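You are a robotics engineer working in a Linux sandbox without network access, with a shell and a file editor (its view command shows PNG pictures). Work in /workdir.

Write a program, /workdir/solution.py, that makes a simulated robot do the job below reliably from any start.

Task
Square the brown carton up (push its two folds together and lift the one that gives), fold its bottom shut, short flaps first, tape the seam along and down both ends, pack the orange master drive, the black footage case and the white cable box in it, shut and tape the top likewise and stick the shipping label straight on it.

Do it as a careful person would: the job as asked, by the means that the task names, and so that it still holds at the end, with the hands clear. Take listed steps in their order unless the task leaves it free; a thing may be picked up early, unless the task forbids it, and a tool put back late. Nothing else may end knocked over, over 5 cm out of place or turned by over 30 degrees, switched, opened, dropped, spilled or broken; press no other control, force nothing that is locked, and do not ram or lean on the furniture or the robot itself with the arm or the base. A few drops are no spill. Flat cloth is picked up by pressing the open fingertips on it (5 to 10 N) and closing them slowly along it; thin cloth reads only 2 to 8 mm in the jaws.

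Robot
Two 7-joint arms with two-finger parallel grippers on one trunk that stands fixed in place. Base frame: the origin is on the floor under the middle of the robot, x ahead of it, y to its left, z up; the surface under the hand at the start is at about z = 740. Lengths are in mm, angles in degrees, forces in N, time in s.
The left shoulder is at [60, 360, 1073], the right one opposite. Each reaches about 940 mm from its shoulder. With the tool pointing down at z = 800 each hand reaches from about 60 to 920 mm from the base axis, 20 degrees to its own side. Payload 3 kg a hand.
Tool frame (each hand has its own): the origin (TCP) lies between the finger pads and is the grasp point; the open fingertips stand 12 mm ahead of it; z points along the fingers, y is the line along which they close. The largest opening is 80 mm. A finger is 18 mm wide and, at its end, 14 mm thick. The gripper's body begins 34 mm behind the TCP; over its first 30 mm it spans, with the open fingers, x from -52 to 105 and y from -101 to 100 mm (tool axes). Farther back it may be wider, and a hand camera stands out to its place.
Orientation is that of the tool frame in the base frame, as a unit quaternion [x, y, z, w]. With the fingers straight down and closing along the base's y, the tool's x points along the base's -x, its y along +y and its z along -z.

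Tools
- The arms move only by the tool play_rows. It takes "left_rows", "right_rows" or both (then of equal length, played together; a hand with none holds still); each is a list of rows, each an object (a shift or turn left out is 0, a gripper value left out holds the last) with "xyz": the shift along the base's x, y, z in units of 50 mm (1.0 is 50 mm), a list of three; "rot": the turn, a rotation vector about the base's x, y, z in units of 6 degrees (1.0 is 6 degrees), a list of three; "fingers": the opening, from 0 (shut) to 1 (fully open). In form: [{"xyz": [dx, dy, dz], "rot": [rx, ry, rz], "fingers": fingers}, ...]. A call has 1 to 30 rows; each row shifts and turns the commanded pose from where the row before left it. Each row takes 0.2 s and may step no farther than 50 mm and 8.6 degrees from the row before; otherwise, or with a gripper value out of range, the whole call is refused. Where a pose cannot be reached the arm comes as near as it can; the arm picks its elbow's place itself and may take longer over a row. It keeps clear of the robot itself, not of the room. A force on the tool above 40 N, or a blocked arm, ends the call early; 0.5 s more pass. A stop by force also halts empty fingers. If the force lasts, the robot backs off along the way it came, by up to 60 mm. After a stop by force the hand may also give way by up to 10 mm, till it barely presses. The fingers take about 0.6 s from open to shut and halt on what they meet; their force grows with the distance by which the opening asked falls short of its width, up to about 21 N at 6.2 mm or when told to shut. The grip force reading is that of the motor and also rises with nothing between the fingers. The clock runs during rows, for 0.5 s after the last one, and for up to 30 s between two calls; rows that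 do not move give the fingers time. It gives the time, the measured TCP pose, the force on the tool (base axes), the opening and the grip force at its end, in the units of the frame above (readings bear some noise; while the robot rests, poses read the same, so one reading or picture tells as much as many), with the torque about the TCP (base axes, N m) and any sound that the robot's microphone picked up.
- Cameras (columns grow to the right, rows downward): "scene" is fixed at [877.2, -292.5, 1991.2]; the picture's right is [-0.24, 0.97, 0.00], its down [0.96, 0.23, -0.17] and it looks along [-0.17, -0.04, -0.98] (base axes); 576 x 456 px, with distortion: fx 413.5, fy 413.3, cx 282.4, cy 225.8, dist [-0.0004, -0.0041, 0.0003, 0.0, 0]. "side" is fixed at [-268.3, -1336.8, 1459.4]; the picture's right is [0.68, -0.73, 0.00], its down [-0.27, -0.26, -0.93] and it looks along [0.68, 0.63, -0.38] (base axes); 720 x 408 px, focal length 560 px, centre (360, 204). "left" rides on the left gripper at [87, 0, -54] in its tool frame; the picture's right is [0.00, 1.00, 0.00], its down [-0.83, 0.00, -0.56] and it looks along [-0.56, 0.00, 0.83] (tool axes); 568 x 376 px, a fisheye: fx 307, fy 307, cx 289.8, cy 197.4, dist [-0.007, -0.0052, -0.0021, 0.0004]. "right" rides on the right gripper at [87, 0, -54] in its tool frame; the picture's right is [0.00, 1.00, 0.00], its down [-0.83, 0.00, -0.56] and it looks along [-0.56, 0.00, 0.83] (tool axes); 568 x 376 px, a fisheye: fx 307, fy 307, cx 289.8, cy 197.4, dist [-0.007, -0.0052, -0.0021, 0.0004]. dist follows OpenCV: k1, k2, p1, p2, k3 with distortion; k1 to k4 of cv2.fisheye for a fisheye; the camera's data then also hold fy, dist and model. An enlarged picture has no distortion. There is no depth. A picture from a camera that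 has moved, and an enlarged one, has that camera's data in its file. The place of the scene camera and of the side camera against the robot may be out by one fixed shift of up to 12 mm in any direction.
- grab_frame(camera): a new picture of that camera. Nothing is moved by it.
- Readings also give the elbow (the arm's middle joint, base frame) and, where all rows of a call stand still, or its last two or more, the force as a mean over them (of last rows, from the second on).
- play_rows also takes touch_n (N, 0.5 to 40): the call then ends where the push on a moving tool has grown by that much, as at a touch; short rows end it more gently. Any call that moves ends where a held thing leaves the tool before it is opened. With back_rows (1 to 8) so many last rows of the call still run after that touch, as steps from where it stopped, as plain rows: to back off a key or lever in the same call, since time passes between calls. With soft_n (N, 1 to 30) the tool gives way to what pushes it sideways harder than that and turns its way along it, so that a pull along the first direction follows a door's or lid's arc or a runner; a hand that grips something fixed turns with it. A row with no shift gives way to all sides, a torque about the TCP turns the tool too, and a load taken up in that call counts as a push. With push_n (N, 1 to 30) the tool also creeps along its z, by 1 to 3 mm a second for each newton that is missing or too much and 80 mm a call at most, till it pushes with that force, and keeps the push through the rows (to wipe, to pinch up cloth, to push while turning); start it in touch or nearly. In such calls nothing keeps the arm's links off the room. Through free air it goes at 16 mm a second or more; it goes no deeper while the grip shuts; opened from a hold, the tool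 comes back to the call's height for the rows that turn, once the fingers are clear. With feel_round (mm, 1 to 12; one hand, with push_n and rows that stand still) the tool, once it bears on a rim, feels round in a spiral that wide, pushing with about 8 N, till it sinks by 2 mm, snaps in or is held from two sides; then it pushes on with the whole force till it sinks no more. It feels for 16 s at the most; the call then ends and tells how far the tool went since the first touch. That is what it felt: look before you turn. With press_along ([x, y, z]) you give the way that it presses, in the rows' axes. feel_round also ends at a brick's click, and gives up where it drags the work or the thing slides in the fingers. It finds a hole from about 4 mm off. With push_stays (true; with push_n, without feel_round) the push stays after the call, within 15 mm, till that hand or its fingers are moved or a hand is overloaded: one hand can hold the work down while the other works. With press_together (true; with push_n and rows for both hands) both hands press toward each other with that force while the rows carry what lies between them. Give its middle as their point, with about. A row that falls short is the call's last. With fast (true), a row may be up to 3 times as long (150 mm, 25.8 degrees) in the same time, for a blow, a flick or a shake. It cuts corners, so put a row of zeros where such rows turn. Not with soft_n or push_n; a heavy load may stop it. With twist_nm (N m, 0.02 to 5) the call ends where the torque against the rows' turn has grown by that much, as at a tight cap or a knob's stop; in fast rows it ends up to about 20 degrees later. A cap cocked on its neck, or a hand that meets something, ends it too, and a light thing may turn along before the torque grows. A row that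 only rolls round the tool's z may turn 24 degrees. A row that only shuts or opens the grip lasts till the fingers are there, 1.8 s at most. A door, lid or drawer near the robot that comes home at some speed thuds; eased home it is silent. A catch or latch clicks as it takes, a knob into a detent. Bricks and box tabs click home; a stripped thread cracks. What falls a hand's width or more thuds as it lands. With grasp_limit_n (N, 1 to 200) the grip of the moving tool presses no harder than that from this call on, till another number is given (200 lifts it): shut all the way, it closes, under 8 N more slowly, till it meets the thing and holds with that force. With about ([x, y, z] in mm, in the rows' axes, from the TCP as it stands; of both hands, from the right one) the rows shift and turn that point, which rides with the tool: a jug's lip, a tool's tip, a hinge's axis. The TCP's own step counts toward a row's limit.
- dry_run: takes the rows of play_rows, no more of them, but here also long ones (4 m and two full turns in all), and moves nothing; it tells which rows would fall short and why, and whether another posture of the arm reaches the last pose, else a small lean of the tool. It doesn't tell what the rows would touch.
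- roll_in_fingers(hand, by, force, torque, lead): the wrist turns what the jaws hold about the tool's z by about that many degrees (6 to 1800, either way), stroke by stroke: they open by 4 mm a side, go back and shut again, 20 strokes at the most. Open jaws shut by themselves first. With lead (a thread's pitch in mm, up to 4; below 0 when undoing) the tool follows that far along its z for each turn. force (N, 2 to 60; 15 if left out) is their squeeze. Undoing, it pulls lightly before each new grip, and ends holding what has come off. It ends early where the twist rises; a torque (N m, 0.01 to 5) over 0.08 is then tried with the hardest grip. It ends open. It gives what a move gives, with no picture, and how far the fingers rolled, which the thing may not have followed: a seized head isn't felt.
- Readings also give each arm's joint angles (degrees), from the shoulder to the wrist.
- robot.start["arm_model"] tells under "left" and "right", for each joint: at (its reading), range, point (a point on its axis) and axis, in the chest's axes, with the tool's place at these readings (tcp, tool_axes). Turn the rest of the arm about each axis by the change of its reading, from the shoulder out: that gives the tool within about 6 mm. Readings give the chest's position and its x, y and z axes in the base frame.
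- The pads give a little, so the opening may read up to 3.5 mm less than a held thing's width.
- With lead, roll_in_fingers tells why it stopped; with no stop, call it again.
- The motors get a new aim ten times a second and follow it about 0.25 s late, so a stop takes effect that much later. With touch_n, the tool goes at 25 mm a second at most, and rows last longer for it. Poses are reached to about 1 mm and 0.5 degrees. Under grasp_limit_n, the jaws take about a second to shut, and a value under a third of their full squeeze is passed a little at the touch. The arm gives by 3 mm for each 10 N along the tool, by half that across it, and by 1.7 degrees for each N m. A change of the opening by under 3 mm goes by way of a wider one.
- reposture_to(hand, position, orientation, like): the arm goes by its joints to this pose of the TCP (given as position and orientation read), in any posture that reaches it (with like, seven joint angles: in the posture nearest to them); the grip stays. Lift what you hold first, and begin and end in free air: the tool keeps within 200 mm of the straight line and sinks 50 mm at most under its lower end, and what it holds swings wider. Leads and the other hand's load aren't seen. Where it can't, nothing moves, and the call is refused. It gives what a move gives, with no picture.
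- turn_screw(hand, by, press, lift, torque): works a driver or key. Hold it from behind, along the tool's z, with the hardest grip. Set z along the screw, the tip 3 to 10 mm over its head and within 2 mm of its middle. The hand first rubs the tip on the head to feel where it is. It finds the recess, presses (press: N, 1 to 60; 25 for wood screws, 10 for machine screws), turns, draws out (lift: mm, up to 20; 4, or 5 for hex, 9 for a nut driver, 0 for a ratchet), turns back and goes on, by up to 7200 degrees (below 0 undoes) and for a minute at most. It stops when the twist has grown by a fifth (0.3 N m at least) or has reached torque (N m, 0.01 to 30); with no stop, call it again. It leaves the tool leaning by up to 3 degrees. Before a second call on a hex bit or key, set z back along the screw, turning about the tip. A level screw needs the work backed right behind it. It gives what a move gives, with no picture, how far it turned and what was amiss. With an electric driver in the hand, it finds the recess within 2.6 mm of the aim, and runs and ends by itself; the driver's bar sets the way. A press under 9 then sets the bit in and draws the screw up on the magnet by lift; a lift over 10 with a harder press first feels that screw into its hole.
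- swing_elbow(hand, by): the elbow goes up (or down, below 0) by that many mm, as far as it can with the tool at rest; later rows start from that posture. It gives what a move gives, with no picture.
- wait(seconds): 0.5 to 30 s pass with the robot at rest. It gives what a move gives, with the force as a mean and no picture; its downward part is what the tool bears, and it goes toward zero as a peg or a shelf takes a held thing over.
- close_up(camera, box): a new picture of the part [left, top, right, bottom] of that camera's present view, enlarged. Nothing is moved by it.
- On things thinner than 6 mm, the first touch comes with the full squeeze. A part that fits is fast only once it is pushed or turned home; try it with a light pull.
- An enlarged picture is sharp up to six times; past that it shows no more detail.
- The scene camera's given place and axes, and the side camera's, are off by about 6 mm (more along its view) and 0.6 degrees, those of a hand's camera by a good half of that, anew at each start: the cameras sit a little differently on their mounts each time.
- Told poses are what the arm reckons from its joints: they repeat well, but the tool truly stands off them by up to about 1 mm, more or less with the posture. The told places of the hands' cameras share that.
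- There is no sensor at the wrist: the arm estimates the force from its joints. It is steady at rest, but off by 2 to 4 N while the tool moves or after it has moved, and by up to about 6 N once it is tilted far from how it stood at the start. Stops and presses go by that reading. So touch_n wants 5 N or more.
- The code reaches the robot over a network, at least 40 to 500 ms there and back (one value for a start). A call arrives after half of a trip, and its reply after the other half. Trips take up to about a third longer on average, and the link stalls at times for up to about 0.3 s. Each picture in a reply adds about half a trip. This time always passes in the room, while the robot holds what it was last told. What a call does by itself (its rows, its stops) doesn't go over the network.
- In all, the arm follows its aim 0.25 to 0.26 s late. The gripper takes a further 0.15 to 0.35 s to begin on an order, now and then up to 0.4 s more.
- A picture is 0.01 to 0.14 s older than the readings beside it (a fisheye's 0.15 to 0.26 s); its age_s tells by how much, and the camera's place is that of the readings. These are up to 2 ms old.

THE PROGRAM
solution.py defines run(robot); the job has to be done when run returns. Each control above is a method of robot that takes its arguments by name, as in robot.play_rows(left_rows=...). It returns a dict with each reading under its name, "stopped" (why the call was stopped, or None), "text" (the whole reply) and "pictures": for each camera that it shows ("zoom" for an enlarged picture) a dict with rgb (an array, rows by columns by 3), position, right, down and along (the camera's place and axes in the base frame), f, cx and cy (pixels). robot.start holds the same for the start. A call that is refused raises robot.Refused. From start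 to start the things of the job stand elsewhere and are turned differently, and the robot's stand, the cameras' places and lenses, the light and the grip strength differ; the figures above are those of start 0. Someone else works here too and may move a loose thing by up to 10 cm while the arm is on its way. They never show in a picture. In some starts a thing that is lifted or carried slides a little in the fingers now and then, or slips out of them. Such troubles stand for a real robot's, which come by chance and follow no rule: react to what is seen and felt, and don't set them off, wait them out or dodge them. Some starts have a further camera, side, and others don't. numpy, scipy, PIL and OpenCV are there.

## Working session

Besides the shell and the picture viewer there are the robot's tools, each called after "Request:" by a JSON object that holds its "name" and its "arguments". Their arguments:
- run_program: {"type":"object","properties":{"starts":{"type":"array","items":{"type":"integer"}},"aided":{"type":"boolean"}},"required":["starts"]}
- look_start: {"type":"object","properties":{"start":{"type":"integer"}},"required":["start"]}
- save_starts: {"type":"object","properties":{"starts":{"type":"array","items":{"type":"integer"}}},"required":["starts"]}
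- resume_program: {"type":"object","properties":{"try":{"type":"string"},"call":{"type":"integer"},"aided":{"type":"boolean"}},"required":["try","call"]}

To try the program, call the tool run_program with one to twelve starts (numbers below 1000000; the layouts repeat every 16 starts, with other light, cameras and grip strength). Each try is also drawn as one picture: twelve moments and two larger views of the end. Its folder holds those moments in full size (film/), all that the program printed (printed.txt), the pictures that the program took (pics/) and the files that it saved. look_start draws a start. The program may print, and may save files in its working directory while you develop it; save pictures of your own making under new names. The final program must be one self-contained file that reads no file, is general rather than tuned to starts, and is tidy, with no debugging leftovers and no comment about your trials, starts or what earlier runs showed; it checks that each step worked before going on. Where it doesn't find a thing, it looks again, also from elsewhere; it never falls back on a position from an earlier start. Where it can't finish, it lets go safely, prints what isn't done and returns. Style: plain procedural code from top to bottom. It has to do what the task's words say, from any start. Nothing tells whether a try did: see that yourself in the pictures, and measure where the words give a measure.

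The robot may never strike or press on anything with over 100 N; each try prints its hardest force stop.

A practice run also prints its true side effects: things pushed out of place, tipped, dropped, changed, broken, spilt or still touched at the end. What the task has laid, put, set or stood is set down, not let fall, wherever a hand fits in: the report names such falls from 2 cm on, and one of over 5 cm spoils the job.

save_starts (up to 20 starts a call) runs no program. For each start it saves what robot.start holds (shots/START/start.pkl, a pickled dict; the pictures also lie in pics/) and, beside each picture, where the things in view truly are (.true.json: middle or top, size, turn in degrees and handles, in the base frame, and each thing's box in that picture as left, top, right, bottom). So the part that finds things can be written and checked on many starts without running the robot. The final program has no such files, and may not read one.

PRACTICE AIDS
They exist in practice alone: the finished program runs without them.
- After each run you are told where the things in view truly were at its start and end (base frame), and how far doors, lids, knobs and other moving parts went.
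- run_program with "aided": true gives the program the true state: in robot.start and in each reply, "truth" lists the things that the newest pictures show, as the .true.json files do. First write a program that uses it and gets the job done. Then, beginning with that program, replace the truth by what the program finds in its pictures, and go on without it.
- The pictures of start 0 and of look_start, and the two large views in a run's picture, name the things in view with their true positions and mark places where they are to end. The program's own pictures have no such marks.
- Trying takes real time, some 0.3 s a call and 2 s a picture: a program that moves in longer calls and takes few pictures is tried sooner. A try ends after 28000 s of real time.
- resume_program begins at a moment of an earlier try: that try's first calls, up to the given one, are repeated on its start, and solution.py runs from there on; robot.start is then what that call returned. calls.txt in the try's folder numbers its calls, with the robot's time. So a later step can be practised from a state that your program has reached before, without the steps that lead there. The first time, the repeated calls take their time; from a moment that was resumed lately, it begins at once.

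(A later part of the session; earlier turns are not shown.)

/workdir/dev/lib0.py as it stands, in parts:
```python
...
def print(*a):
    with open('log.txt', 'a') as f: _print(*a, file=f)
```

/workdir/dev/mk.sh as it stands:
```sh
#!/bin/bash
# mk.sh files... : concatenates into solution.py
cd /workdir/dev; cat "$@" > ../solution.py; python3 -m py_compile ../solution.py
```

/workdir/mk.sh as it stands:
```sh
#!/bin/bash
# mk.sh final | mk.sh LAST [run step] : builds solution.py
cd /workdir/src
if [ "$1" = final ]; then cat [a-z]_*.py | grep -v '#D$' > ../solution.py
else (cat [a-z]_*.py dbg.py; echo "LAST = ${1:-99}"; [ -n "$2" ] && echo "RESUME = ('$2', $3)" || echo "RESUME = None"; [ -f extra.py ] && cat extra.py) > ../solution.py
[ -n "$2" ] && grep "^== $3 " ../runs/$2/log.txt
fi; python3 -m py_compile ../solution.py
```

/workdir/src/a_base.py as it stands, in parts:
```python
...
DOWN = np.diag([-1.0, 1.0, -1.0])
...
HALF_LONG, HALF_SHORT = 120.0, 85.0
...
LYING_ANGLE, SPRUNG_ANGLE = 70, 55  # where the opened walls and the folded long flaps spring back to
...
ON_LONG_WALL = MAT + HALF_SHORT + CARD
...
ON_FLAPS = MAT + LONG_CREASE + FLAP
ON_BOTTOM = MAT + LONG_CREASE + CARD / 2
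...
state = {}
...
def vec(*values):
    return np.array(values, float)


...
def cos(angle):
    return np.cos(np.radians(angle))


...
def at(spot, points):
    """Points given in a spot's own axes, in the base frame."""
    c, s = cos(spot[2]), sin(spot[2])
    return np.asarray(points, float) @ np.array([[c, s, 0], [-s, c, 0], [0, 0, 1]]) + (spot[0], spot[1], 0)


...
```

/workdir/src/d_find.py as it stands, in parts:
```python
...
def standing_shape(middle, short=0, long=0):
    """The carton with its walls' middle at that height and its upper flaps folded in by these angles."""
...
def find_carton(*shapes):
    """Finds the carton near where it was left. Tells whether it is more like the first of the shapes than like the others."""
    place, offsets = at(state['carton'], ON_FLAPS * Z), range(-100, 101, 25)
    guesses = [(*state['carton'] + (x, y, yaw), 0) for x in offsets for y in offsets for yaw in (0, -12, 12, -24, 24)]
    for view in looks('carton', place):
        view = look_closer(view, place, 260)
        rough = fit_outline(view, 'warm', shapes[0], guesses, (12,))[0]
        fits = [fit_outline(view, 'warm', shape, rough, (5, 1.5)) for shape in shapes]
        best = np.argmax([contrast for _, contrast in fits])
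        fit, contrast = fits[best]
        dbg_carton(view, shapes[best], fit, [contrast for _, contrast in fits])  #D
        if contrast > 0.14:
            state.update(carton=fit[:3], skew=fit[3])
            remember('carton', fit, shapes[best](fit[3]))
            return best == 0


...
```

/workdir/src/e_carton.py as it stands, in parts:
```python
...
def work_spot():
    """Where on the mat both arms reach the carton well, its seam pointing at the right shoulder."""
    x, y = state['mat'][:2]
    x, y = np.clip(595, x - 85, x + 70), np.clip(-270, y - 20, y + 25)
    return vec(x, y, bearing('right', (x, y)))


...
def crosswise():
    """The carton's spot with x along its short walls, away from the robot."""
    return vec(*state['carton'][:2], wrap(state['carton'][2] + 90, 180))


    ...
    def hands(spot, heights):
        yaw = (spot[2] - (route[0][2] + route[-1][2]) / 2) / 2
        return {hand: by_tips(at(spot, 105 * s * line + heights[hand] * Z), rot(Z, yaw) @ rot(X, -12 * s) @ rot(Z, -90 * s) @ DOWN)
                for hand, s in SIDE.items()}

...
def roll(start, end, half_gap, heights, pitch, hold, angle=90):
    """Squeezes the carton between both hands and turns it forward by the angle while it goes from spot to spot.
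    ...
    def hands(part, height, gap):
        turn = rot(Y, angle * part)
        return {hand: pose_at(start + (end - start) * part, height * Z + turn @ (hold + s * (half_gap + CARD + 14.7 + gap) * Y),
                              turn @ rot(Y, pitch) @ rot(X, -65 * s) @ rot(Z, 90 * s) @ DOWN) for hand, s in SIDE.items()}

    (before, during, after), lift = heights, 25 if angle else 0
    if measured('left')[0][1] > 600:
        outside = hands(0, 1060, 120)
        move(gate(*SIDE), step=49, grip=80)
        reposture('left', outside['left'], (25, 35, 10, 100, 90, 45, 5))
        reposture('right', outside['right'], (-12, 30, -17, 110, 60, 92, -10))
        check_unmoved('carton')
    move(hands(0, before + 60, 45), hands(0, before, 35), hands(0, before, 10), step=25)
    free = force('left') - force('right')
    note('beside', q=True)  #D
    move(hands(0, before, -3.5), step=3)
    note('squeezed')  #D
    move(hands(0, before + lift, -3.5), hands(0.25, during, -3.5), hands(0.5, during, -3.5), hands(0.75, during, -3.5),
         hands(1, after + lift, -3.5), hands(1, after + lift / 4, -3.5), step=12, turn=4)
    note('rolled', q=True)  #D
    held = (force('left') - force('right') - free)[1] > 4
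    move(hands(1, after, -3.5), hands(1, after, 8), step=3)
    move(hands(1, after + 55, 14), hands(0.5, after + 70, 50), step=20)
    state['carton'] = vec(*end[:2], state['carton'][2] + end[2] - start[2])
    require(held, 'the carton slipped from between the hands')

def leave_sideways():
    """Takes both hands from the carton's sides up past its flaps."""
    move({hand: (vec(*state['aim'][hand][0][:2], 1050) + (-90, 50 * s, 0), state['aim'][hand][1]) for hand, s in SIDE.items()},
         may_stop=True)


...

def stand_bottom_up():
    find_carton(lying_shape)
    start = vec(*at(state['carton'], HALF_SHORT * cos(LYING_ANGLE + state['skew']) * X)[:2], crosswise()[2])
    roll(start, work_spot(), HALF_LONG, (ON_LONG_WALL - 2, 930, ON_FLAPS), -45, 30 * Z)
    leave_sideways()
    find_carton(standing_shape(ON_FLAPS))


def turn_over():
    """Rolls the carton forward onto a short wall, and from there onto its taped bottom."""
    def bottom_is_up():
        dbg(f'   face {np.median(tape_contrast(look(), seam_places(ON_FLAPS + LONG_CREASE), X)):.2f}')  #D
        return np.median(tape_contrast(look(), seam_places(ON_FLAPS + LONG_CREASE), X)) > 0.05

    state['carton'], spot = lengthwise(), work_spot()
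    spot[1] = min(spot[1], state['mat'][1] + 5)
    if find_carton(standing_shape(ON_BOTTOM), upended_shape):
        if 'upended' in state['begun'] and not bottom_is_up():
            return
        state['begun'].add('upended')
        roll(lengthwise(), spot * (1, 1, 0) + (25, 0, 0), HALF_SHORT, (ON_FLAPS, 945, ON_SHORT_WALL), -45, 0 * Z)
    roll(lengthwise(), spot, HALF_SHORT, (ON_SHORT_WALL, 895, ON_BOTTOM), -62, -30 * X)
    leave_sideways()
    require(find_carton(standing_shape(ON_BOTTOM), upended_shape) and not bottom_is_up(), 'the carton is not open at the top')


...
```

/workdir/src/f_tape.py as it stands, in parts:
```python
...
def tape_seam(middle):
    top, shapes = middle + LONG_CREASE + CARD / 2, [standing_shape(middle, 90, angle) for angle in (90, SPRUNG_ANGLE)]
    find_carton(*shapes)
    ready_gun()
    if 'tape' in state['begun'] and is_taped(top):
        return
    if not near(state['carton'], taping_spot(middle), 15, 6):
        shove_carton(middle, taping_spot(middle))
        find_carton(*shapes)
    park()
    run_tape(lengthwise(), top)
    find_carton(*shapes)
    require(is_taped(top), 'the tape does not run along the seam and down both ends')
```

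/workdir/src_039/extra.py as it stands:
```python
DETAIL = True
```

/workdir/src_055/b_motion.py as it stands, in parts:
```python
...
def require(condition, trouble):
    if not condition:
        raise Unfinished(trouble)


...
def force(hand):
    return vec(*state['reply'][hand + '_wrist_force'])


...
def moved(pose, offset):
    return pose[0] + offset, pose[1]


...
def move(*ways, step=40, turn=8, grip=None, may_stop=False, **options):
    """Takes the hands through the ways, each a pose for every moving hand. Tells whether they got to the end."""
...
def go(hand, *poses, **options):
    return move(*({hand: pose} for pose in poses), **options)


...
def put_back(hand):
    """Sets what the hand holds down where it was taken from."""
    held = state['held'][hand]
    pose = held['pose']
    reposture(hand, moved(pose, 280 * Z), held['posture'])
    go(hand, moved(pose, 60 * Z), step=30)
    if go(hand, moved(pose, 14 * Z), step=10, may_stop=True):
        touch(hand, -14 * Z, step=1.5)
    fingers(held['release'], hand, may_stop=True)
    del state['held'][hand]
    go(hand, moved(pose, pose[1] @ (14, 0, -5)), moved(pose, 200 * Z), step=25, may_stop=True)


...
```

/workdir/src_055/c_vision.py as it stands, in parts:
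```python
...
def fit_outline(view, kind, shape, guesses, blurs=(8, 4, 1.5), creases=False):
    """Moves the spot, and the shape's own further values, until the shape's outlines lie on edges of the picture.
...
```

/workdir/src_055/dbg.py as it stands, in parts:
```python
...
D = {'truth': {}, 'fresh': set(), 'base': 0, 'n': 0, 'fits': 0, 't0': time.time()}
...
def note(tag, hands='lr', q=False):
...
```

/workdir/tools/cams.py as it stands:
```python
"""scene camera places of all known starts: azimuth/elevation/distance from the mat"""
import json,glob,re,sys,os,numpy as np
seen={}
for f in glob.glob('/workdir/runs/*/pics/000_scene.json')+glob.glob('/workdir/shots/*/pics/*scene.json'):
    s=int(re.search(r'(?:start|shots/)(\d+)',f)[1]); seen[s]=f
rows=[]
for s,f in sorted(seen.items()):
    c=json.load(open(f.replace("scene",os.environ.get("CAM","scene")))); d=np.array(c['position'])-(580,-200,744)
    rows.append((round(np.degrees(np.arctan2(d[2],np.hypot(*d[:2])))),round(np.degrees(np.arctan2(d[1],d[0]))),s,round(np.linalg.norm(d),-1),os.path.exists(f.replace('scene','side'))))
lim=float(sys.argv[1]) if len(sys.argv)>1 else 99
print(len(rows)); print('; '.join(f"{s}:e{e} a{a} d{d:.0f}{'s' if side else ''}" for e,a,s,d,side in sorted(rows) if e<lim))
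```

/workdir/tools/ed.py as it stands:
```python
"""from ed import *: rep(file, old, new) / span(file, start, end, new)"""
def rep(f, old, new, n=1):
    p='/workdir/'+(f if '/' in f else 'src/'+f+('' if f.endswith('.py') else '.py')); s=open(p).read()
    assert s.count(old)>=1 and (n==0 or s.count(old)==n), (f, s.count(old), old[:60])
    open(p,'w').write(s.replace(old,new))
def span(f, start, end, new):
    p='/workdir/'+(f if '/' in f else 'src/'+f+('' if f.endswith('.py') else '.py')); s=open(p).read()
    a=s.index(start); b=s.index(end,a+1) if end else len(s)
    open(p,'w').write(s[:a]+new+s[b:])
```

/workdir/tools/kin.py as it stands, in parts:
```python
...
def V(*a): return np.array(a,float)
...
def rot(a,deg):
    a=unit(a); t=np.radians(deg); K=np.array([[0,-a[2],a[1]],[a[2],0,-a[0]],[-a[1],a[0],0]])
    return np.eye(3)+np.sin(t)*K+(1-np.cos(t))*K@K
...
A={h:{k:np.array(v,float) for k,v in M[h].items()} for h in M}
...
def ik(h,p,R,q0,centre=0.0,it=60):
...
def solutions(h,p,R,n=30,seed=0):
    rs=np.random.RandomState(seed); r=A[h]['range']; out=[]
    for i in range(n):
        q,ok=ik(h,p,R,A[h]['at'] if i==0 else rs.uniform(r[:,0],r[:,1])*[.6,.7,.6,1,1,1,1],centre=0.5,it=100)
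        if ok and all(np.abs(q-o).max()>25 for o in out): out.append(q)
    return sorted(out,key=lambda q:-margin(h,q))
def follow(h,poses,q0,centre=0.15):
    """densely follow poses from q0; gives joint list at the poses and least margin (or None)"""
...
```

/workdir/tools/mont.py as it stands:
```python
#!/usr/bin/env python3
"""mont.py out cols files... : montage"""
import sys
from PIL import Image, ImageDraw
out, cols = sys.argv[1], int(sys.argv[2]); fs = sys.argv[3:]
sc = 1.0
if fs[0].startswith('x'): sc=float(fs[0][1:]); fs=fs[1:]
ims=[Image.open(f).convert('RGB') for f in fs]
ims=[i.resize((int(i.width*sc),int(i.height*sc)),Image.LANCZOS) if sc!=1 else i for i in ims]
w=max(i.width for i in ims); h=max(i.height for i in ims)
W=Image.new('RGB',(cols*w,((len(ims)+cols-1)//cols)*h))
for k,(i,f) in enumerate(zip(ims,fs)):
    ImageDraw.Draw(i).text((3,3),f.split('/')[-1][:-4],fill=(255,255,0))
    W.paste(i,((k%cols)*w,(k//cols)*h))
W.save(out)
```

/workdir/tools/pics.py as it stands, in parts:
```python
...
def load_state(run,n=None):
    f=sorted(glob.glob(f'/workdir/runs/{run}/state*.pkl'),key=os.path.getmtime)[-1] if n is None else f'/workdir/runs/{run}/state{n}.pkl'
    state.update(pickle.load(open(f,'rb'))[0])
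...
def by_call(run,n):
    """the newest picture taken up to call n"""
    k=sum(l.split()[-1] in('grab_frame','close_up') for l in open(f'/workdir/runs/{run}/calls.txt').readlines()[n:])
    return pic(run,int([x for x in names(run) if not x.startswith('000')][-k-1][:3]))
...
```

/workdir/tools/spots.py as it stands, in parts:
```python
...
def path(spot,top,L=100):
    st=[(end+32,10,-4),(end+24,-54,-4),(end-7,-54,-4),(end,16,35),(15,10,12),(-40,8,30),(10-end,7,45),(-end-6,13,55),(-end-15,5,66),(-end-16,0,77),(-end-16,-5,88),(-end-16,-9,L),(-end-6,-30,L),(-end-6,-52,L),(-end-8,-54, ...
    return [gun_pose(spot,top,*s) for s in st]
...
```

```bash
cd /workdir && cat tools/pics.py; grep -h "\] carton" runs/062_start114/log.txt runs/062_start110/log.txt | cut -c1-70; ls runs/062_start114/pics | head -60 | tr '\n' ' '
```

```text
"""loads a run's pictures as views of the solution"""
import json,glob,os,pickle,sys
os.makedirs('/tmp/mock',exist_ok=True); os.chdir('/tmp/mock')
exec(open('/workdir/solution.py').read())
def load_state(run,n=None):
    f=sorted(glob.glob(f'/workdir/runs/{run}/state*.pkl'),key=os.path.getmtime)[-1] if n is None else f'/workdir/runs/{run}/state{n}.pkl'
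    state.update(pickle.load(open(f,'rb'))[0])
def pic(run,n):
    f=glob.glob(f'/workdir/runs/{run}/pics/{n:03d}_*.png')[0]; c=json.load(open(f[:-4]+'.json')); c['position']=np.array(c['position']); c['rgb']=cv2.imread(f)[...,::-1]
    return as_view(c,state['correction'] if c['position'][2]>1600 else np.zeros(6))
def names(run): return [os.path.basename(f)[:-4] for f in sorted(glob.glob(f'/workdir/runs/{run}/pics/*.png'))]
def by_call(run,n):
    """the newest picture taken up to call n"""
    k=sum(l.split()[-1] in('grab_frame','close_up') for l in open(f'/workdir/runs/{run}/calls.txt').readlines()[n:])
    return pic(run,int([x for x in names(run) if not x.startswith('000')][-k-1][:3]))
def recalibrate(run):
    """mat and camera correction of a run of the final build, from its pictures"""
    state['correction']=np.zeros(6); ns=[int(n[:3]) for n in names(run) if not n.startswith('000')]
    def mat(v):
        s=find_patches(v,'green',[(0,0,*MAT_SIZE)],vec(600,-200,MAT),400,range(-12,13,2),grain=8)[0]; state['mat']=fit_outline(v,'green',lambda:[block(*MAT_SIZE,MAT)],s,(8,4))[0]
    mat(pic(run,ns[0])); R=rot(X,80)@rot(Z,-90)@DOWN; S=[]
    for n,(x,y,z) in zip(ns[1:],((500,-120,1050),(680,-120,900),(680,120,1050),(500,120,880),(590,0,860),(590,0,1080))):
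        v=pic(run,n); p=vec(x,state['mat'][1]+y,z); px=find_fingers(v,p,R)
        if px is not None: S.append((v,p+R@FINGER_FACE,px))
    state['correction']=camera_correction(S); mat(pic(run,ns[7])); return len(S)
[49] carton 584.8,-280.2,-90.4,-3.3 c0.26 yaw -90.0 
[50] carton 584.7,-280.2,-90.4,-3.4 c0.26 yaw -90.0 
[69] carton 620.8,-262.4,-81.4,10.4 c0.21 yaw -81.0 
[84] carton 672.4,-223.8,-79.1,0.7 c0.16 yaw -79.0 
[85] carton 671.5,-219.8,-79.0,0.7 c0.16,0.16 yaw -79.0 
[99] carton 671.5,-219.7,-79.1,0.6 c0.16,0.16 yaw -79.0 
[113] carton 671.5,-219.6,-79.0,0.4 c0.16,0.16 yaw -79.0 
[127] carton 671.5,-219.6,-79.0,0.9 c0.16,0.16 yaw -79.0 
[141] carton 671.5,-219.7,-79.0,0.9 c0.16,0.16 yaw -79.0 
[155] carton 671.5,-219.6,-79.1,0.6 c0.13,0.16 yaw -79.0 
[49] carton 523.9,-295.8,-91.6,-0.3 c0.25 yaw -91.0 
[50] carton 523.9,-295.7,-91.7,-0.4 c0.25 yaw -91.0 
[65] carton 595.4,-269.4,-80.5,0.4 c0.33 yaw -80.0 
[66] carton 595.3,-269.5,-80.4,0.5 c0.32,0.25 yaw -80.0 
[84] carton 595.1,-268.6,-80.0,0.9 c0.32,0.26 yaw -80.0 
[95] carton 593.0,-270.4,14.4,2.6 c0.29 yaw 15.0 
[112] carton 592.5,-271.9,14.1,2.9 c0.30,0.20 yaw 14.0 
[113] carton 592.4,-272.2,14.1,2.8 c0.31,0.30 yaw 14.0 
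[160] carton 594.8,-267.0,15.5,2.5 c0.27,0.27 yaw 16.0 
[181] carton 594.5,-266.7,15.6,2.4 c0.28,0.13 yaw 16.0 
[201] carton 594.2,-270.4,8.3,-1.9 c0.29,0.13 yaw -172.0 
[202] carton 594.2,-270.4,8.3,-1.8 c0.29 yaw -172.0 
[218] carton 594.2,-270.4,8.4,-1.8 c0.29 yaw -172.0 
[233] carton 532.8,-204.1,31.8,-2.6 c0.31 yaw -148.0 
[257] carton 532.8,-204.2,31.8,-2.4 c0.32 yaw -148.0 or:-0,-10,759/0 
[280] carton 532.7,-204.2,31.9,-2.3 c0.32 yaw -148.0 or:-0,-10,759/0 b
[302] carton 532.7,-204.3,31.8,-2.4 c0.32,0.24 yaw -148.0 or:-0,-10,75
[313] carton 595.8,-267.9,-80.4,-2.2 c0.33,0.26 yaw 100.0 or:1,-12,759
[331] carton 597.8,-268.9,-81.4,-2.5 c0.31,0.25 yaw 99.0 or:2,-11,758/
[342] carton 501.3,-314.4,21.8,-1.9 c0.31 yaw -158.0 or:2,-11,759/0 bl
[359] carton 501.9,-314.6,21.8,-1.9 c0.28,0.17 yaw -158.0 or:1,-11,758
[360] carton 501.9,-314.6,21.8,-1.8 c0.27,0.28 yaw -158.0 or:1,-11,758
[407] carton 500.1,-314.1,21.9,-2.0 c0.25,0.24 yaw -158.0 or:2,-10,758
[423] carton 500.1,-314.1,21.9,-2.0 c0.25 yaw -158.0 or:2,-10,758/0 bl
[438] carton 590.5,-280.8,-0.2,-1.7 c0.28 yaw 180.0 or:1,-10,758/0 bl:
[478] carton 591.3,-280.0,-0.7,-1.6 c0.28 yaw 179.0 or:2,-10,758/-0 bl
000_left.json 000_left.png 000_right.json 000_right.png 000_scene.json 000_scene.png 000_side.json 000_side.png 005_scene.json 005_scene.png 009_zoom.json 009_zoom.png 011_zoom.json 011_zoom.png 013_zoom.json 013_zoom.png 016_zoom.json 016_zoom.png 018_zoom.json 018_zoom.png 020_zoom.json 020_zoom.png 024_scene.json 024_scene.png 025_zoom.json 025_zoom.png 026_zoom.json 026_zoom.png 027_zoom.json 027_zoom.png 028_zoom.json 028_zoom.png 029_zoom.json 029_zoom.png 031_zoom.json 031_zoom.png 034_scene.json 034_scene.png 063_scene.json 063_scene.png 064_zoom.json 064_zoom.png 065_zoom.json 065_zoom.png 070_scene.json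 070_scene.png 077_side.json 077_side.png 087_scene.json 087_scene.png 088_zoom.json 088_zoom.png 093_scene.json 093_scene.png 105_scene.json 105_scene.png 106_zoom.json 106_zoom.png 107_zoom.json 107_zoom.png 
```

```bash
cd /workdir && cat > /tmp/e3.py <<'EOF'
from ed import *
rep('d_find', """        rough = fit_outline(view, 'warm', shapes[0], guesses, (12,))[0]
        fits = [fit_outline(view, 'warm', shape, rough, (5, 1.5)) for shape in shapes]
""", """        fits = [fit_outline(view, 'warm', shape, guesses, (12, 5, 1.5)) for shape in shapes]
""")
rep('e_carton', """    move(hands(0, before + 60, 45), hands(0, before, 35), hands(0, before, 10), step=25)
    free = force('left') - force('right')
    note('beside', q=True)  #D
""", """    move(hands(0, before + 60, 45), hands(0, before, 35), hands(0, before, 30), step=25)
    free = force('left') - force('right')
    note('beside', q=True)  #D
    move(hands(0, before, 10), step=10)
""")
span('e_carton', "def stand_bottom_up", "def turn_over", '''def stand_bottom_up():
    if find_carton(lying_shape, standing_shape(ON_FLAPS)):
        start = vec(*at(state['carton'], HALF_SHORT * cos(LYING_ANGLE + state['skew']) * X)[:2], crosswise()[2])
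        roll(start, work_spot(), HALF_LONG, (ON_LONG_WALL - 2, 930, ON_FLAPS), -45, 30 * Z)
        leave_sideways()
        require(find_carton(standing_shape(ON_FLAPS), lying_shape), 'the carton does not stand')


''')
rep('b_motion', """    go(hand, moved(pose, pose[1] @ (14, 0, -5)), moved(pose, 200 * Z), step=25, may_stop=True)""",
"""    go(hand, moved(state['aim'][hand], pose[1] @ (14, 0, -5)), moved(pose, 200 * Z), step=25, may_stop=True)""")
EOF
PYTHONPATH=tools:$PYTHONPATH python3 /tmp/e3.py; ./mk.sh 99
cat > tools/rivals.py <<'EOF'
"""replays find_carton's two-shape decisions of runs: rivals.py runs..."""
import re,sys,time
exec(open('/workdir/tools/pics.py').read())
def dbg_fit(*a): pass
for run in sys.argv[1:]:
    load_state(run); step=0; rows={}
    for l in open(f'/workdir/runs/{run}/log.txt'):
        if l.startswith('=='): step=int(l.split()[1])
        m=re.match(r'\[(\d+)\] carton (\S+) c(\S+)',l)
        if m: rows.setdefault(step,[]).append((int(m[1]),vec(*map(float,m[2].split(','))),m[3]))
    S=standing_shape; out=[]; t0=time.time()
    tests=[(2,0,lying_shape,S(ON_FLAPS)),(2,1,S(ON_FLAPS),lying_shape),(5,0,S(ON_BOTTOM),upended_shape),(5,-1,S(ON_BOTTOM),upended_shape)]
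    for st,mid in ((3,ON_FLAPS),(9,ON_BOTTOM)): tests+=[(st,-3,S(mid,90),S(mid)),(st,-1,S(mid,90,55),S(mid,90))]
    for st,i,*shapes in tests:
        if st not in rows: continue
        n,fit,c=rows[st][i]; v=by_call(run,n); o=range(-100,101,25)
        g=[(*fit[:3]+(x+11,y-8,yaw+4),0) for x in o for y in o for yaw in (0,-12,12,-24,24)]
        f=[fit_outline(v,'warm',s,g,(12,5,1.5)) for s in shapes]
        out.append(f"{st}:{f[0][1]*100:.0f}/{f[1][1]*100:.0f}"+('!' if np.abs(f[0][0]-fit)[:2].max()>2 else ''))
    print(run,*out,f'{time.time()-t0:.0f}s')
EOF
(python3 tools/rivals.py $(cd runs; ls -d 062_*) > /tmp/a.txt &  python3 tools/rivals.py $(cd runs; ls -d 053_*) > /tmp/b.txt; wait); cat /tmp/a.txt /tmp/b.txt
```

```text
062_start110 2:25/12 2:32/20 5:28/12 5:28/13 3:32/26 3:30/20 9:31/25 9:27/17 5s
062_start111 2:28/11 2:33/17 5:28/21 5:30/21 3:32/18 3:29/8 9:31/19 9:31/19 5s
062_start112 2:24/14 2:30/18 5:21/20 5:27/20 3:30/18 3:24/15 9:30/20 9:26/10 5s
062_start113 2:20/11 2:29/17 5:26/12 5:25/15 3:29/24 3:26/13 9:29/23 9:24/13 5s
062_start114 2:25/18 2:33/21! 3:15/12! 3:17/15! 3s
062_start115 2:24/17 2:28/17 5:22/19 5:25/20 3:28/23 3:25/18 9:29/22 9:25/10 6s
062_start116 2:27/16 2:31/19 5:23/15 5:25/15 3:31/24 3:25/18 9:30/24 9:28/18 5s
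062_start117 2:25/12 2:27/13 5:25/18 5:24/19 3:27/23 3:24/6 9:25/20 9:28/17 5s
062_start118 2:30/13 2:32/20 5:29/22 5:29/17 3:32/21 3:30/17 9:31/25 9:30/17 5s
062_start119 2:26/16 2:32/20 5:28/11 5:23/17 3:32/26 3:30/20 9:31/25 9:28/15 5s
053_start25 2:20/15 2:30/16 5:23/18 5:27/21 3:29/19 3:24/8 9:26/18 9:23/8 5s
053_start27 2:31/10! 2:28/13 5:28/19 5:26/19 3:28/23 3:28/15 9:28/15 9:30/10 5s
053_start29 2:24/11 2:30/12 5:25/20 5:27/22 3:30/20 3:27/18 9:30/21 9:27/18 5s
053_start31 2:26/13 2:31/15 5:28/21 5:28/22 3:31/18 3:28/15 9:31/19 9:30/18 5s
053_start33 2:23/11 2:25/11 5:27/21 5:28/20 3:29/26 3:25/14 9:29/17 9:26/14 5s
053_start42 2:32/11 2:33/6 5:31/22 5:33/20 3:33/27 3:30/9 9:34/28 9:29/12 5s
053_start48 2:23/18 2:26/12 5:24/19 5:26/22 3:25/21 3:23/13 9:28/21 9:23/13 6s
053_start54 2:28/13 2:31/19 5:31/15 5:29/15 3:30/22 3:31/17 9:30/22 9:33/18 5s
053_start56 2:29/11 2:30/17 5:28/20 5:28/21 3:30/24 3:27/7 9:30/23 9:30/17 5s
053_start60 2:29/17 2:31/19 5:27/12 5:24/12 3:31/25 3:28/18 9:30/24 9:26/12 5s
```

```bash
cd /workdir && grep -h "\] carton" runs/062_start112/log.txt | sed -n '10,11p' | cut -c1-70; grep -h "\] carton" runs/053_start42/log.txt runs/053_start27/log.txt| grep -E "c0.32 yaw -9|c0.28 yaw -9" | cut -c1-70; cat > /tmp/t.py <<'EOF'
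exec(open('/workdir/tools/pics.py').read())
run='062_start114'; load_state(run); o=range(-100,101,25)
for n,c in ((69,(625,-266,-80)),(84,(625,-266,-80))):
    v=by_call(run,n); g=[(*vec(*c)+(x,y,yaw),0) for x in o for y in o for yaw in (0,-12,12,-24,24)]
    for k,s in enumerate((lying_shape,standing_shape(ON_FLAPS))):
        D['n']=n+k; print(n,fit_outline(v,'warm',s,g,(12,5,1.5)))
EOF
python3 /tmp/t.py; n=$(grep -h "\] carton" runs/062_start112/log.txt | sed -n '10p' | sed -E 's/^\[([0-9]+)\].*/\1/'); python3 tools/mont.py pics/m.png 3 x0.6 /tmp/mock/fit069.jpg /tmp/mock/fit070.jpg /tmp/mock/fit084.jpg runs/062_start112/fit$n.jpg runs/062_start114/fit050.jpg
```

```text
[182] carton 588.6,-268.5,15.5,1.5 c0.21,0.17 yaw 15.0 
[202] carton 595.0,-221.3,14.3,-1.2 c0.27,0.07 yaw -166.0 
[67] carton 566.9,-213.2,-91.3,9.1 c0.32 yaw -91.0 
[68] carton 566.9,-213.2,-91.3,9.1 c0.32 yaw -91.0 
[52] carton 531.6,-324.1,-89.8,-4.5 c0.28 yaw -90.0 
69 (array([ 620.8, -262.5,  -81.3,   10.4]), np.float64(0.20763949232332213))
69 (array([ 591.9, -270.9,  -81. ,    1.1]), np.float64(0.3701577047300692))
84 (array([ 632. , -218.4,  -79.1,   13. ]), np.float64(0.25705330067037335))
84 (array([ 601.5, -224.1,  -79.1,    0.1]), np.float64(0.23901340746950284))
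```

View /workdir/pics/m.png

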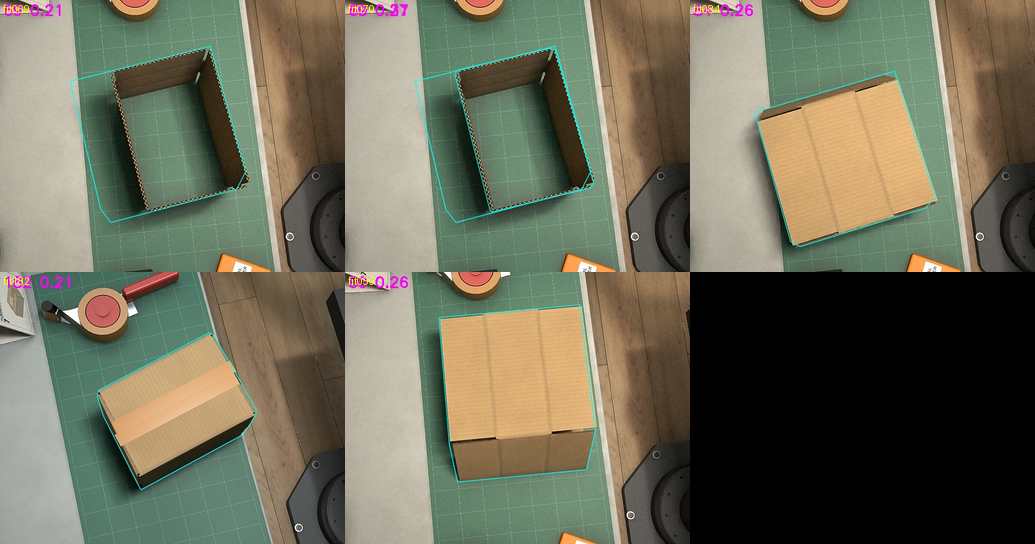

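```bash
cd /workdir && cat > /tmp/e4.py <<'EOF'
from ed import *
rep('e_carton', """    move(hands(0, before, -3.5), step=3)
""", """    move(hands(0, before, -3.5), step=3)
    state['begun'].add('roll')
""")
rep('e_carton', """    if find_carton(lying_shape, standing_shape(ON_FLAPS)):
""", """    standing, again = standing_shape(ON_FLAPS), 'roll' in state['begun']
    if find_carton(lying_shape, standing) if again else find_carton(lying_shape):
""")
rep('e_carton', "require(find_carton(standing_shape(ON_FLAPS), lying_shape), 'the carton does not stand')", "require(find_carton(standing, lying_shape), 'the carton does not stand')")
rep('e_carton', """    if find_carton(standing_shape(ON_BOTTOM), upended_shape):
        if 'upended' in state['begun'] and not bottom_is_up():
            return
        state['begun'].add('upended')
""", """    standing, again = standing_shape(ON_BOTTOM), 'roll' in state['begun']
    if find_carton(standing, upended_shape) if again else find_carton(standing):
        if again and not bottom_is_up():
            return
""")
rep('e_carton', "require(find_carton(standing_shape(ON_BOTTOM), upended_shape) and not", "require(find_carton(standing, upended_shape) and not")
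EOF
PYTHONPATH=tools:$PYTHONPATH python3 /tmp/e4.py; ./mk.sh 99; python3 tools/mont.py pics/m.png 2 x0.9 runs/055_start109/pics/000_scene.png runs/055_start109/pics/005_scene.png runs/055_start109/pics/000_side.png runs/055_start109/pics/011_zoom.png; python3 tools/cams.py 72
```

```text
141
109:e33 a-119 d1350s; 2077:e64 a-141 d1710s; 27:e65 a-115 d1360s; 2030:e67 a-130 d1330s; 2053:e67 a161 d1630s; 2067:e67 a170 d1360s; 33:e69 a-61 d1290s; 2141:e69 a171 d1670s; 2019:e69 a174 d1360s; 24:e70 a-138 d1660s; 2026:e70 a-129 d1310s; 48:e70 a-21 d1280s; 2059:e70 a-21 d1290s; 117:e70 a150 d1270s; 2049:e70 a167 d1280s; 104:e70 a176 d1660s; 42:e71 a-112 d1310s; 2007:e71 a-69 d1330s; 23:e71 a-45 d1660s; 106:e71 a-5 d1280s; 12:e71 a136 d1620s; 40:e71 a143 d1300s; 56:e71 a163 d1650s; 2058:e71 a172 d1640s; 15:e71 a175 d1270s
```

View /workdir/pics/m.png

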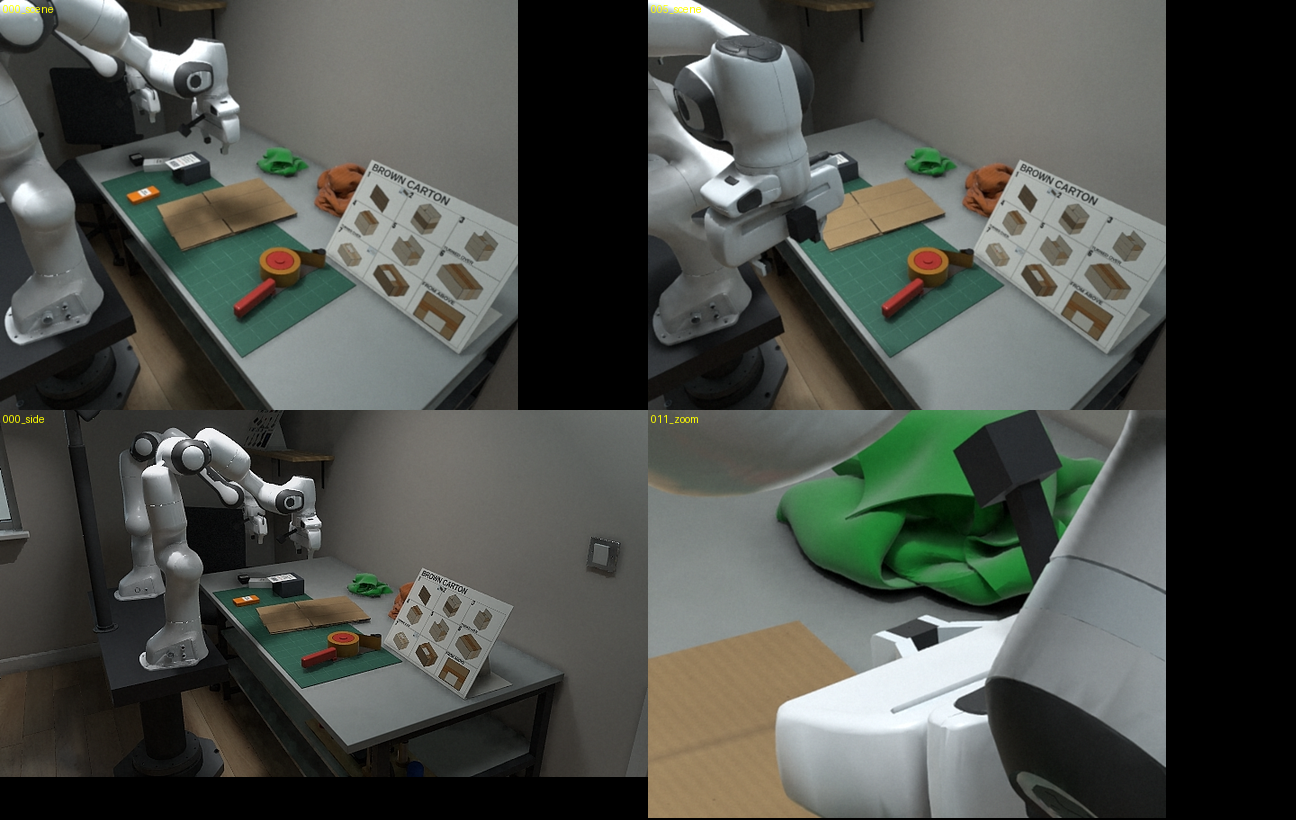

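```bash
cd /workdir && cat tools/kin.py | head -60; cat tools/mock.py | head -90
```

```text
import numpy as np, pickle
from scipy.spatial.transform import Rotation as Rot
from scipy.optimize import least_squares
np.set_printoptions(precision=0, suppress=True, linewidth=200)
M=pickle.load(open('/workdir/shots/0/start.pkl','rb'))['arm_model']
X,Y,Z=np.eye(3); DOWN=np.diag([-1.,1,-1])
def V(*a): return np.array(a,float)
def unit(v): v=np.asarray(v,float); return v/np.linalg.norm(v)
def rot(a,deg):
    a=unit(a); t=np.radians(deg); K=np.array([[0,-a[2],a[1]],[a[2],0,-a[0]],[-a[1],a[0],0]])
    return np.eye(3)+np.sin(t)*K+(1-np.cos(t))*K@K
def frame(z,x):
    z=unit(z); x=np.asarray(x,float); x=unit(x-z*(x@z)); return np.column_stack([x,np.cross(z,x),z])
A={h:{k:np.array(v,float) for k,v in M[h].items()} for h in M}
def fk(h,q,full=False):
    m=A[h]; R=np.eye(3); t=V(0,0,1073); P=[];W=[]
    for i in range(7):
        P.append(R@m['point'][i]+t); W.append(R@m['axis'][i])
        Ri=rot(m['axis'][i],q[i]-m['at'][i]); t=t+R@(m['point'][i]-Ri@m['point'][i]); R=R@Ri
    p=R@m['tcp']+t; Rt=R@m['tool_axes'].T
    return (p,Rt,np.array(P),np.array(W)) if full else (p,Rt)
def margin(h,q):
    r=A[h]['range']; return float(np.min(np.minimum(q-r[:,0],r[:,1]-q)))
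def ik(h,p,R,q0,centre=0.0,it=60):
    q=np.array(q0,float); r=A[h]['range']; mid=r.mean(1); half=(r[:,1]-r[:,0])/2
    for k in range(it):
        pp,RR,P,W=fk(h,q,True)
        e=np.r_[(p-pp)/300,Rot.from_matrix(R@RR.T).as_rotvec()]
        if np.linalg.norm(e)<1e-4 and (k>it*0.6 or not centre): break
        J=np.vstack([np.cross(W,pp-P).T/300,W.T])
        for _ in range(2):
            d=np.linalg.lstsq(J,e,rcond=None)[0]; J[:,((q>=r[:,1])&(d>0))|((q<=r[:,0])&(d<0))]=0
        Ji=J.T@np.linalg.inv(J@J.T+1e-4*np.eye(6)); d=Ji@e
        if centre and k<it*0.6: d+=(np.eye(7)-Ji@J)@(-centre*((q-mid)/half)**5-np.eye(7)[2]*np.radians(q[2])*0.15)
        d*=min(1,0.3/max(np.abs(d).max(),1e-9))
        q=np.clip(q+np.degrees(d),r[:,0],r[:,1])
    return q,np.linalg.norm(e)<3e-3
def solutions(h,p,R,n=30,seed=0):
    rs=np.random.RandomState(seed); r=A[h]['range']; out=[]
    for i in range(n):
        q,ok=ik(h,p,R,A[h]['at'] if i==0 else rs.uniform(r[:,0],r[:,1])*[.6,.7,.6,1,1,1,1],centre=0.5,it=100)
        if ok and all(np.abs(q-o).max()>25 for o in out): out.append(q)
    return sorted(out,key=lambda q:-margin(h,q))
def follow(h,poses,q0,centre=0.15):
    """densely follow poses from q0; gives joint list at the poses and least margin (or None)"""
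    q=np.array(q0,float); out=[]; worst=1e9; p0,R0=fk(h,q)
    for p,R in poses:
        w=Rot.from_matrix(R@R0.T).as_rotvec(); n=int(max(np.linalg.norm(p-p0)/25,np.linalg.norm(w)*57.3/6))+1
        for i in range(1,n+1):
            q,ok=ik(h,p0+(p-p0)*i/n,Rot.from_rotvec(w*i/n).as_matrix()@R0,q,centre=centre,it=12)
            if not ok: return out,None
            worst=min(worst,margin(h,q))
        out.append(q); p0,R0=p,R
    return out,worst
"""runs the steps on a kinematic stand-in: finds python errors and reach problems"""
import sys,os,pickle; sys.path.insert(0,'/workdir/tools')
import kin, layouts
os.makedirs('/tmp/mock',exist_ok=True); os.chdir('/tmp/mock')
exec(open('/workdir/solution.py').read())
class Robot:
    class Refused(Exception): pass
    def __init__(s):
        s.q={h:kin.A[h]['at'].copy() for h in SIDE}; s.c={h:kin.fk(h,s.q[h]) for h in SIDE}; s.o=dict.fromkeys(SIDE,80); s.t=0; s.start=s.reply(); s.said=set()
    def reply(s):
        r={'stopped':None,'time':round(s.t)}
        for h in SIDE: r.update({h+'_position':s.c[h][0],h+'_orientation':Rotation.from_matrix(s.c[h][1]).as_quat(),h+'_wrist_force':[0,0,0],h+'_wrist_torque':[0,0,0],h+'_opening':s.o[h],h+'_joint angles':s.q[h]})
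        return r
    def bad(s,h,what):
        f=sys._getframe()
        while f.f_code.co_name in('bad','play_rows','reposture_to','call','move','go','shift','touch','reposture','roller','fingers'): f=f.f_back
        k=(h,D['step'])
        if k not in s.said: s.said.add(k); print(f"   {D['step']} {f.f_code.co_name}:{f.f_lineno} {h} {what} at {fm(s.c[h][0])} q {fm(s.q[h])}")
    def play_rows(s,**k):
        for h in SIDE:
            for row in k.get(h+'_rows',[]):
                p,R=s.c[h]; assert np.linalg.norm(row['xyz'])<=1.0001 and np.linalg.norm(row['rot'])*6<=8.6
                s.c[h]=(p+np.array(row['xyz'])*50,Rotation.from_rotvec(np.array(row['rot'])*6,degrees=True).as_matrix()@R)
                if 'fingers' in row: s.o[h]=row['fingers']*80; assert 0<=row['fingers']<=1
                s.q[h],ok=kin.ik(h,*s.c[h],s.q[h],centre=0.15,it=8)
                if not ok: s.q[h],ok=kin.ik(h,*s.c[h],s.q[h],it=30)
                if not ok: s.bad(h,'unreachable')
                if 'gun' in state and D['step'] not in(6,7,8) and s.c[h][0][2]<1000 and not(D['step'] in(4,10) and h=='right' and s.c[h][1][2,2]<-.9) and not(D['step']==11 and h=='left'):
                    for what,B in(('feeder',fixtures()[:2]),('gun',fixtures()[2:]*('right' not in state['held'])),('items',item_blocks()*(D['step']>1))):
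                        c=clearance(hand_points(s.c[h],s.o[h]),B)
                        if c<8:
                            f=sys._getframe()
                            while f.f_code.co_name in('play_rows','call','move','go','shift','touch','roller','fingers'): f=f.f_back
                            k2=f"{D['step']} {f.f_code.co_name}:{f.f_lineno} {h[0]} {what}"; CL[k2]=min(CL.get(k2,99),round(c))
        s.t+=0.7+0.2*len(k.get('left_rows') or k['right_rows']); return s.reply()
    def reposture_to(s,hand,position,orientation,like):
        s.c[hand]=(np.array(position),Rotation.from_quat(orientation).as_matrix()); s.q[hand],ok=kin.ik(hand,*s.c[hand],like,it=100); s.t+=2
        if not ok: s.bad(hand,'no posture')
        return s.reply()
    def swing_elbow(s,**k): return s.reply()
    def grab_frame(s,camera):
        p,R=s.c.get(camera,(vec(880,-290,1940),DOWN))
        return {'pictures':{camera:dict(rgb=NOISE,position=p+R@(87,0,-54),right=R@Y,down=R@(-.83,0,-.56),along=R@(-.56,0,.83),f=307,cx=284,cy=188)}}
    def close_up(s,camera,box): return {'pictures':{'zoom':s.grab_frame(camera)['pictures'][camera]}}
NOISE=np.random.randint(0,255,(376,568,3),np.uint8)
def require(c,t): pass
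def nothing(*a,**k): pass
dbg_label=check_item=check_unmoved=dbg_inside=dbg_fit=nothing
def find_gun(): park(); return READY
find_label=find_items=find_flat_carton=find_gun
def dbg(*a):
    if a[0] in('drag','spot') or 'CRASH' in a[0] or VERBOSE: print('  ',*a)
def dbg_step(n,name): D['step']=n; return n in STEPSET or n==0
_drag=drag_flat_carton
def drag_flat_carton(route): _drag(route); state['carton']=route[-1]; print('   flat drag')
def find_carton(*shapes): park(); state['skew']=0; return True
def look_round():
    T=layouts.load(L); sp=lambda n,a:vec(*T[n]['centre'][:2],T[n]['yaw']+a); park()
    state['mat']=m=sp('green packing mat',90); state['label']=sp('shipping label',90)
    state['gun']=vec(*at(m,(-24,-371,0))[:2],11); c=sp('brown carton',0); state['carton']=vec(*at(c,(85,0,0))[:2],c[2])
    for n in ITEMS: state['items'][n]=sp(n,90); state['prints'][n]=state['prints']['label']=NOISE[:49,:49,0].astype(np.float32)
    print(L,'work',work_spot(),'pack',packing_spot(),round(np.linalg.norm(packing_spot()[:2]-SHOULDER['left'])))
STEPS[0]=('look',look_round)
VERBOSE='-v' in sys.argv
STEPSET=eval(sys.argv[2]) if len(sys.argv)>2 else range(99)
for L in eval(sys.argv[1]):
    CL={}; r=Robot(); run(r); CL and print('   close',CL)
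print('sim time',round(r.t))
```

```bash
cd /workdir && cat > /tmp/t.py <<'EOF'
import sys; sys.path.insert(0,'/workdir/tools')
from kin import *
for p,yaw,pitch in ((V(540,-110,1450),28,40),(V(560,-110,1450),28,42),(V(540,-100,1480),28,42),(V(580,-100,1450),26,40)):
    R=rot(Z,yaw)@rot(Y,-pitch)@rot(Z,180)@DOWN
    print(p,'cam',p+R@(87,0,-54),'along',np.round(100*R@(-.56,0,.83)),solutions('right',p,R)[:3])
    R=rot(Z,yaw)@rot(Y,68-pitch)@DOWN
    print(p,'cam',p+R@(87,0,-54),'along',np.round(100*R@(-.56,0,.83)),solutions('right',p,R)[:3])
print(A['right']['range'])
EOF
python3 /tmp/t.py; grep -n "look()" src/*.py | cut -c1-140
```

```text
[ 540. -110. 1450.] cam [ 568.  -95. 1547.] along [   9.    5. -100.] [array([  54.,  -20.,  -20.,   97.,  -11.,   62., -174.]), array([-162.,  -89.,   -5.,   97., -161.,  147., -169.]), array([-125.,  -85.,   16.,   94.,  132.,  138., -208.])]
[ 540. -110. 1450.] cam [ 495. -134. 1539.] along [   9.    5. -100.] []
[ 560. -110. 1450.] cam [ 585.  -97. 1548.] along [ 12.   7. -99.] [array([  81.,  -23.,  -40.,   96.,  -24.,   61., -167.]), array([  51.,  -18.,  -19.,   97.,   -9.,   58., -176.]), array([-124.,  -85.,   18.,   94.,  132.,  134., -208.])]
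[ 560. -110. 1450.] cam [ 512. -136. 1537.] along [ 12.   7. -99.] []
[ 540. -100. 1480.] cam [ 565.  -87. 1578.] along [ 12.   7. -99.] [array([  51.,  -17.,  -17.,   92.,   -9.,   63., -174.]), array([-162.,  -84.,   -6.,   91., -161.,  144., -169.]), array([-119.,  -79.,   19.,   88.,  125.,  132., -208.])]
[ 540. -100. 1480.] cam [ 492. -126. 1567.] along [ 12.   7. -99.] []
[ 580. -100. 1450.] cam [ 609.  -86. 1547.] along [   9.    5. -100.] [array([  79.,  -16.,  -42.,   90.,  -18.,   63., -169.]), array([  41.,  -12.,  -12.,   90.,   -4.,   61., -177.]), array([-119.,  -81.,   24.,   87.,  123.,  127., -208.])]
[ 580. -100. 1450.] cam [ 534. -123. 1539.] along [   9.    5. -100.] []
[[-164.  164.]
 [ -99.   99.]
 [-164.  164.]
 [   6.  174.]
 [-164.  164.]
 [ -33.  179.]
 [-209.  119.]]
src/d_find.py:28:    yield look()
src/d_find.py:41:    state['seen'][name] = look(), at(spot, np.vstack(parts))
src/d_find.py:47:    old, new = tone(before, 'green'), tone(look(), 'green')
src/d_find.py:65:    scene, rotation = look(), rot(X, 80) @ rot(Z, -90) @ DOWN
src/e_carton.py:190:        dbg(f'   face {np.median(tape_contrast(look(), seam_places(ON_FLAPS + LONG_CREASE), X)):.2f}')  #D
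src/e_carton.py:191:        return np.median(tape_contrast(look(), seam_places(ON_FLAPS + LONG_CREASE), X)) > 0.05
src/f_tape.py:208:    along = tape_contrast(look(), seam_places(top), X)
src/h_label.py:42:    view = look_closer(look(), position + 53 * axes[:, 0], 110)
src/h_label.py:102:    view = look_closer(look(), at(place(), top * Z), 100)
```

```bash
cd /workdir && cat > /tmp/t.py <<'EOF'
import sys; sys.path.insert(0,'/workdir/tools')
from kin import *
G=(V(440,-540,1120),rot(Z,-25)@DOWN); q0=ik('right',*G,(-25,0,0,120,0,60,0))[0]
for p,yaw,pitch in ((V(560,-110,1450),135,34),(V(560,-110,1450),140,36),(V(560,-100,1480),140,36),(V(560,-100,1480),145,38)):
    R=rot(Z,yaw)@rot(Y,pitch)@DOWN
    a=follow('right',[(p,R)],q0)
    print(p,'cam',p+R@(87,0,-54),'along',np.round(100*R@(-.56,0,.83)),solutions('right',p,R)[:1],a,a[0] and follow('right',[G],a[0][0]))
EOF
python3 /tmp/t.py
```

```text
[ 560. -110. 1450.] cam [ 590. -140. 1543.] along [  -0.    0. -100.] [array([  40.,   10.,    0.,   56.,  -36.,  108., -108.])] ([array([  39.,   10.,    1.,   56.,  -36.,  108., -108.])], 39.016416863383455) ([array([-23., -24.,  -2., 136.,  -1.,  68.,   1.])], 37.69553942130321)
[ 560. -110. 1450.] cam [ 590. -135. 1545.] along [   3.   -2. -100.] [array([  40.,    5.,    0.,   63.,  -36.,  102., -111.])] ([array([  39.,    5.,    1.,   63.,  -36.,  102., -111.])], 38.92201897170551) ([array([-23., -24.,  -2., 136.,  -1.,  68.,   1.])], 37.69555149019297)
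[ 560. -100. 1480.] cam [ 590. -125. 1575.] along [   3.   -2. -100.] [array([  42.,   14.,    0.,   45.,  -38.,  110., -115.])] ([array([  41.,   14.,    1.,   45.,  -38.,  110., -115.])], 39.0355056851499) ([array([-23., -24.,  -2., 136.,  -1.,  68.,   1.])], 37.695675657862864)
[ 560. -100. 1480.] cam [ 589. -120. 1576.] along [   6.   -4. -100.] [array([  41.,    8.,    0.,   56.,  -38.,  103., -117.])] ([array([  41.,    8.,    1.,   56.,  -38.,  103., -117.])], 38.93490565466482) ([array([-23., -24.,  -2., 136.,  -1.,  68.,   1.])], 37.69569489222701)
```

```bash
cd /workdir && cat > /tmp/t.py <<'EOF'
import sys; sys.path.insert(0,'/workdir/tools')
from kin import *
G=(V(440,-540,1120),rot(Z,-25)@DOWN); q0=ik('right',*G,(-25,0,0,120,0,60,0))[0]
for p,yaw,pitch in ((V(430,-100,1480),0,5),(V(450,-110,1450),0,6),(V(470,-110,1430),0,8),(V(500,-110,1400),0,12)):
    R=rot(Z,yaw)@rot(Y,pitch)@DOWN
    a=follow('right',[(p,R)],q0)
    print(p,'cam',p+R@(87,0,-54),'along',np.round(100*R@(-.56,0,.83)),a)
EOF
python3 /tmp/t.py
```

```text
[ 430. -100. 1480.] cam [ 348. -100. 1541.] along [ 49.   0. -88.] ([], None)
[ 450. -110. 1450.] cam [ 369. -110. 1513.] along [ 47.   0. -88.] ([array([ 30.,   9.,   1.,  45.,   4., 131.,  33.])], 38.57295800966628)
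[ 470. -110. 1430.] cam [ 391. -110. 1496.] along [ 44.   0. -90.] ([array([ 28.,  11.,   1.,  47.,   5., 130.,  32.])], 38.65406734950983)
[ 500. -110. 1400.] cam [ 426. -110. 1471.] along [ 38.   0. -93.] ([array([ 26.,  16.,   1.,  43.,   7., 131.,  31.])], 37.47357032228329)
```

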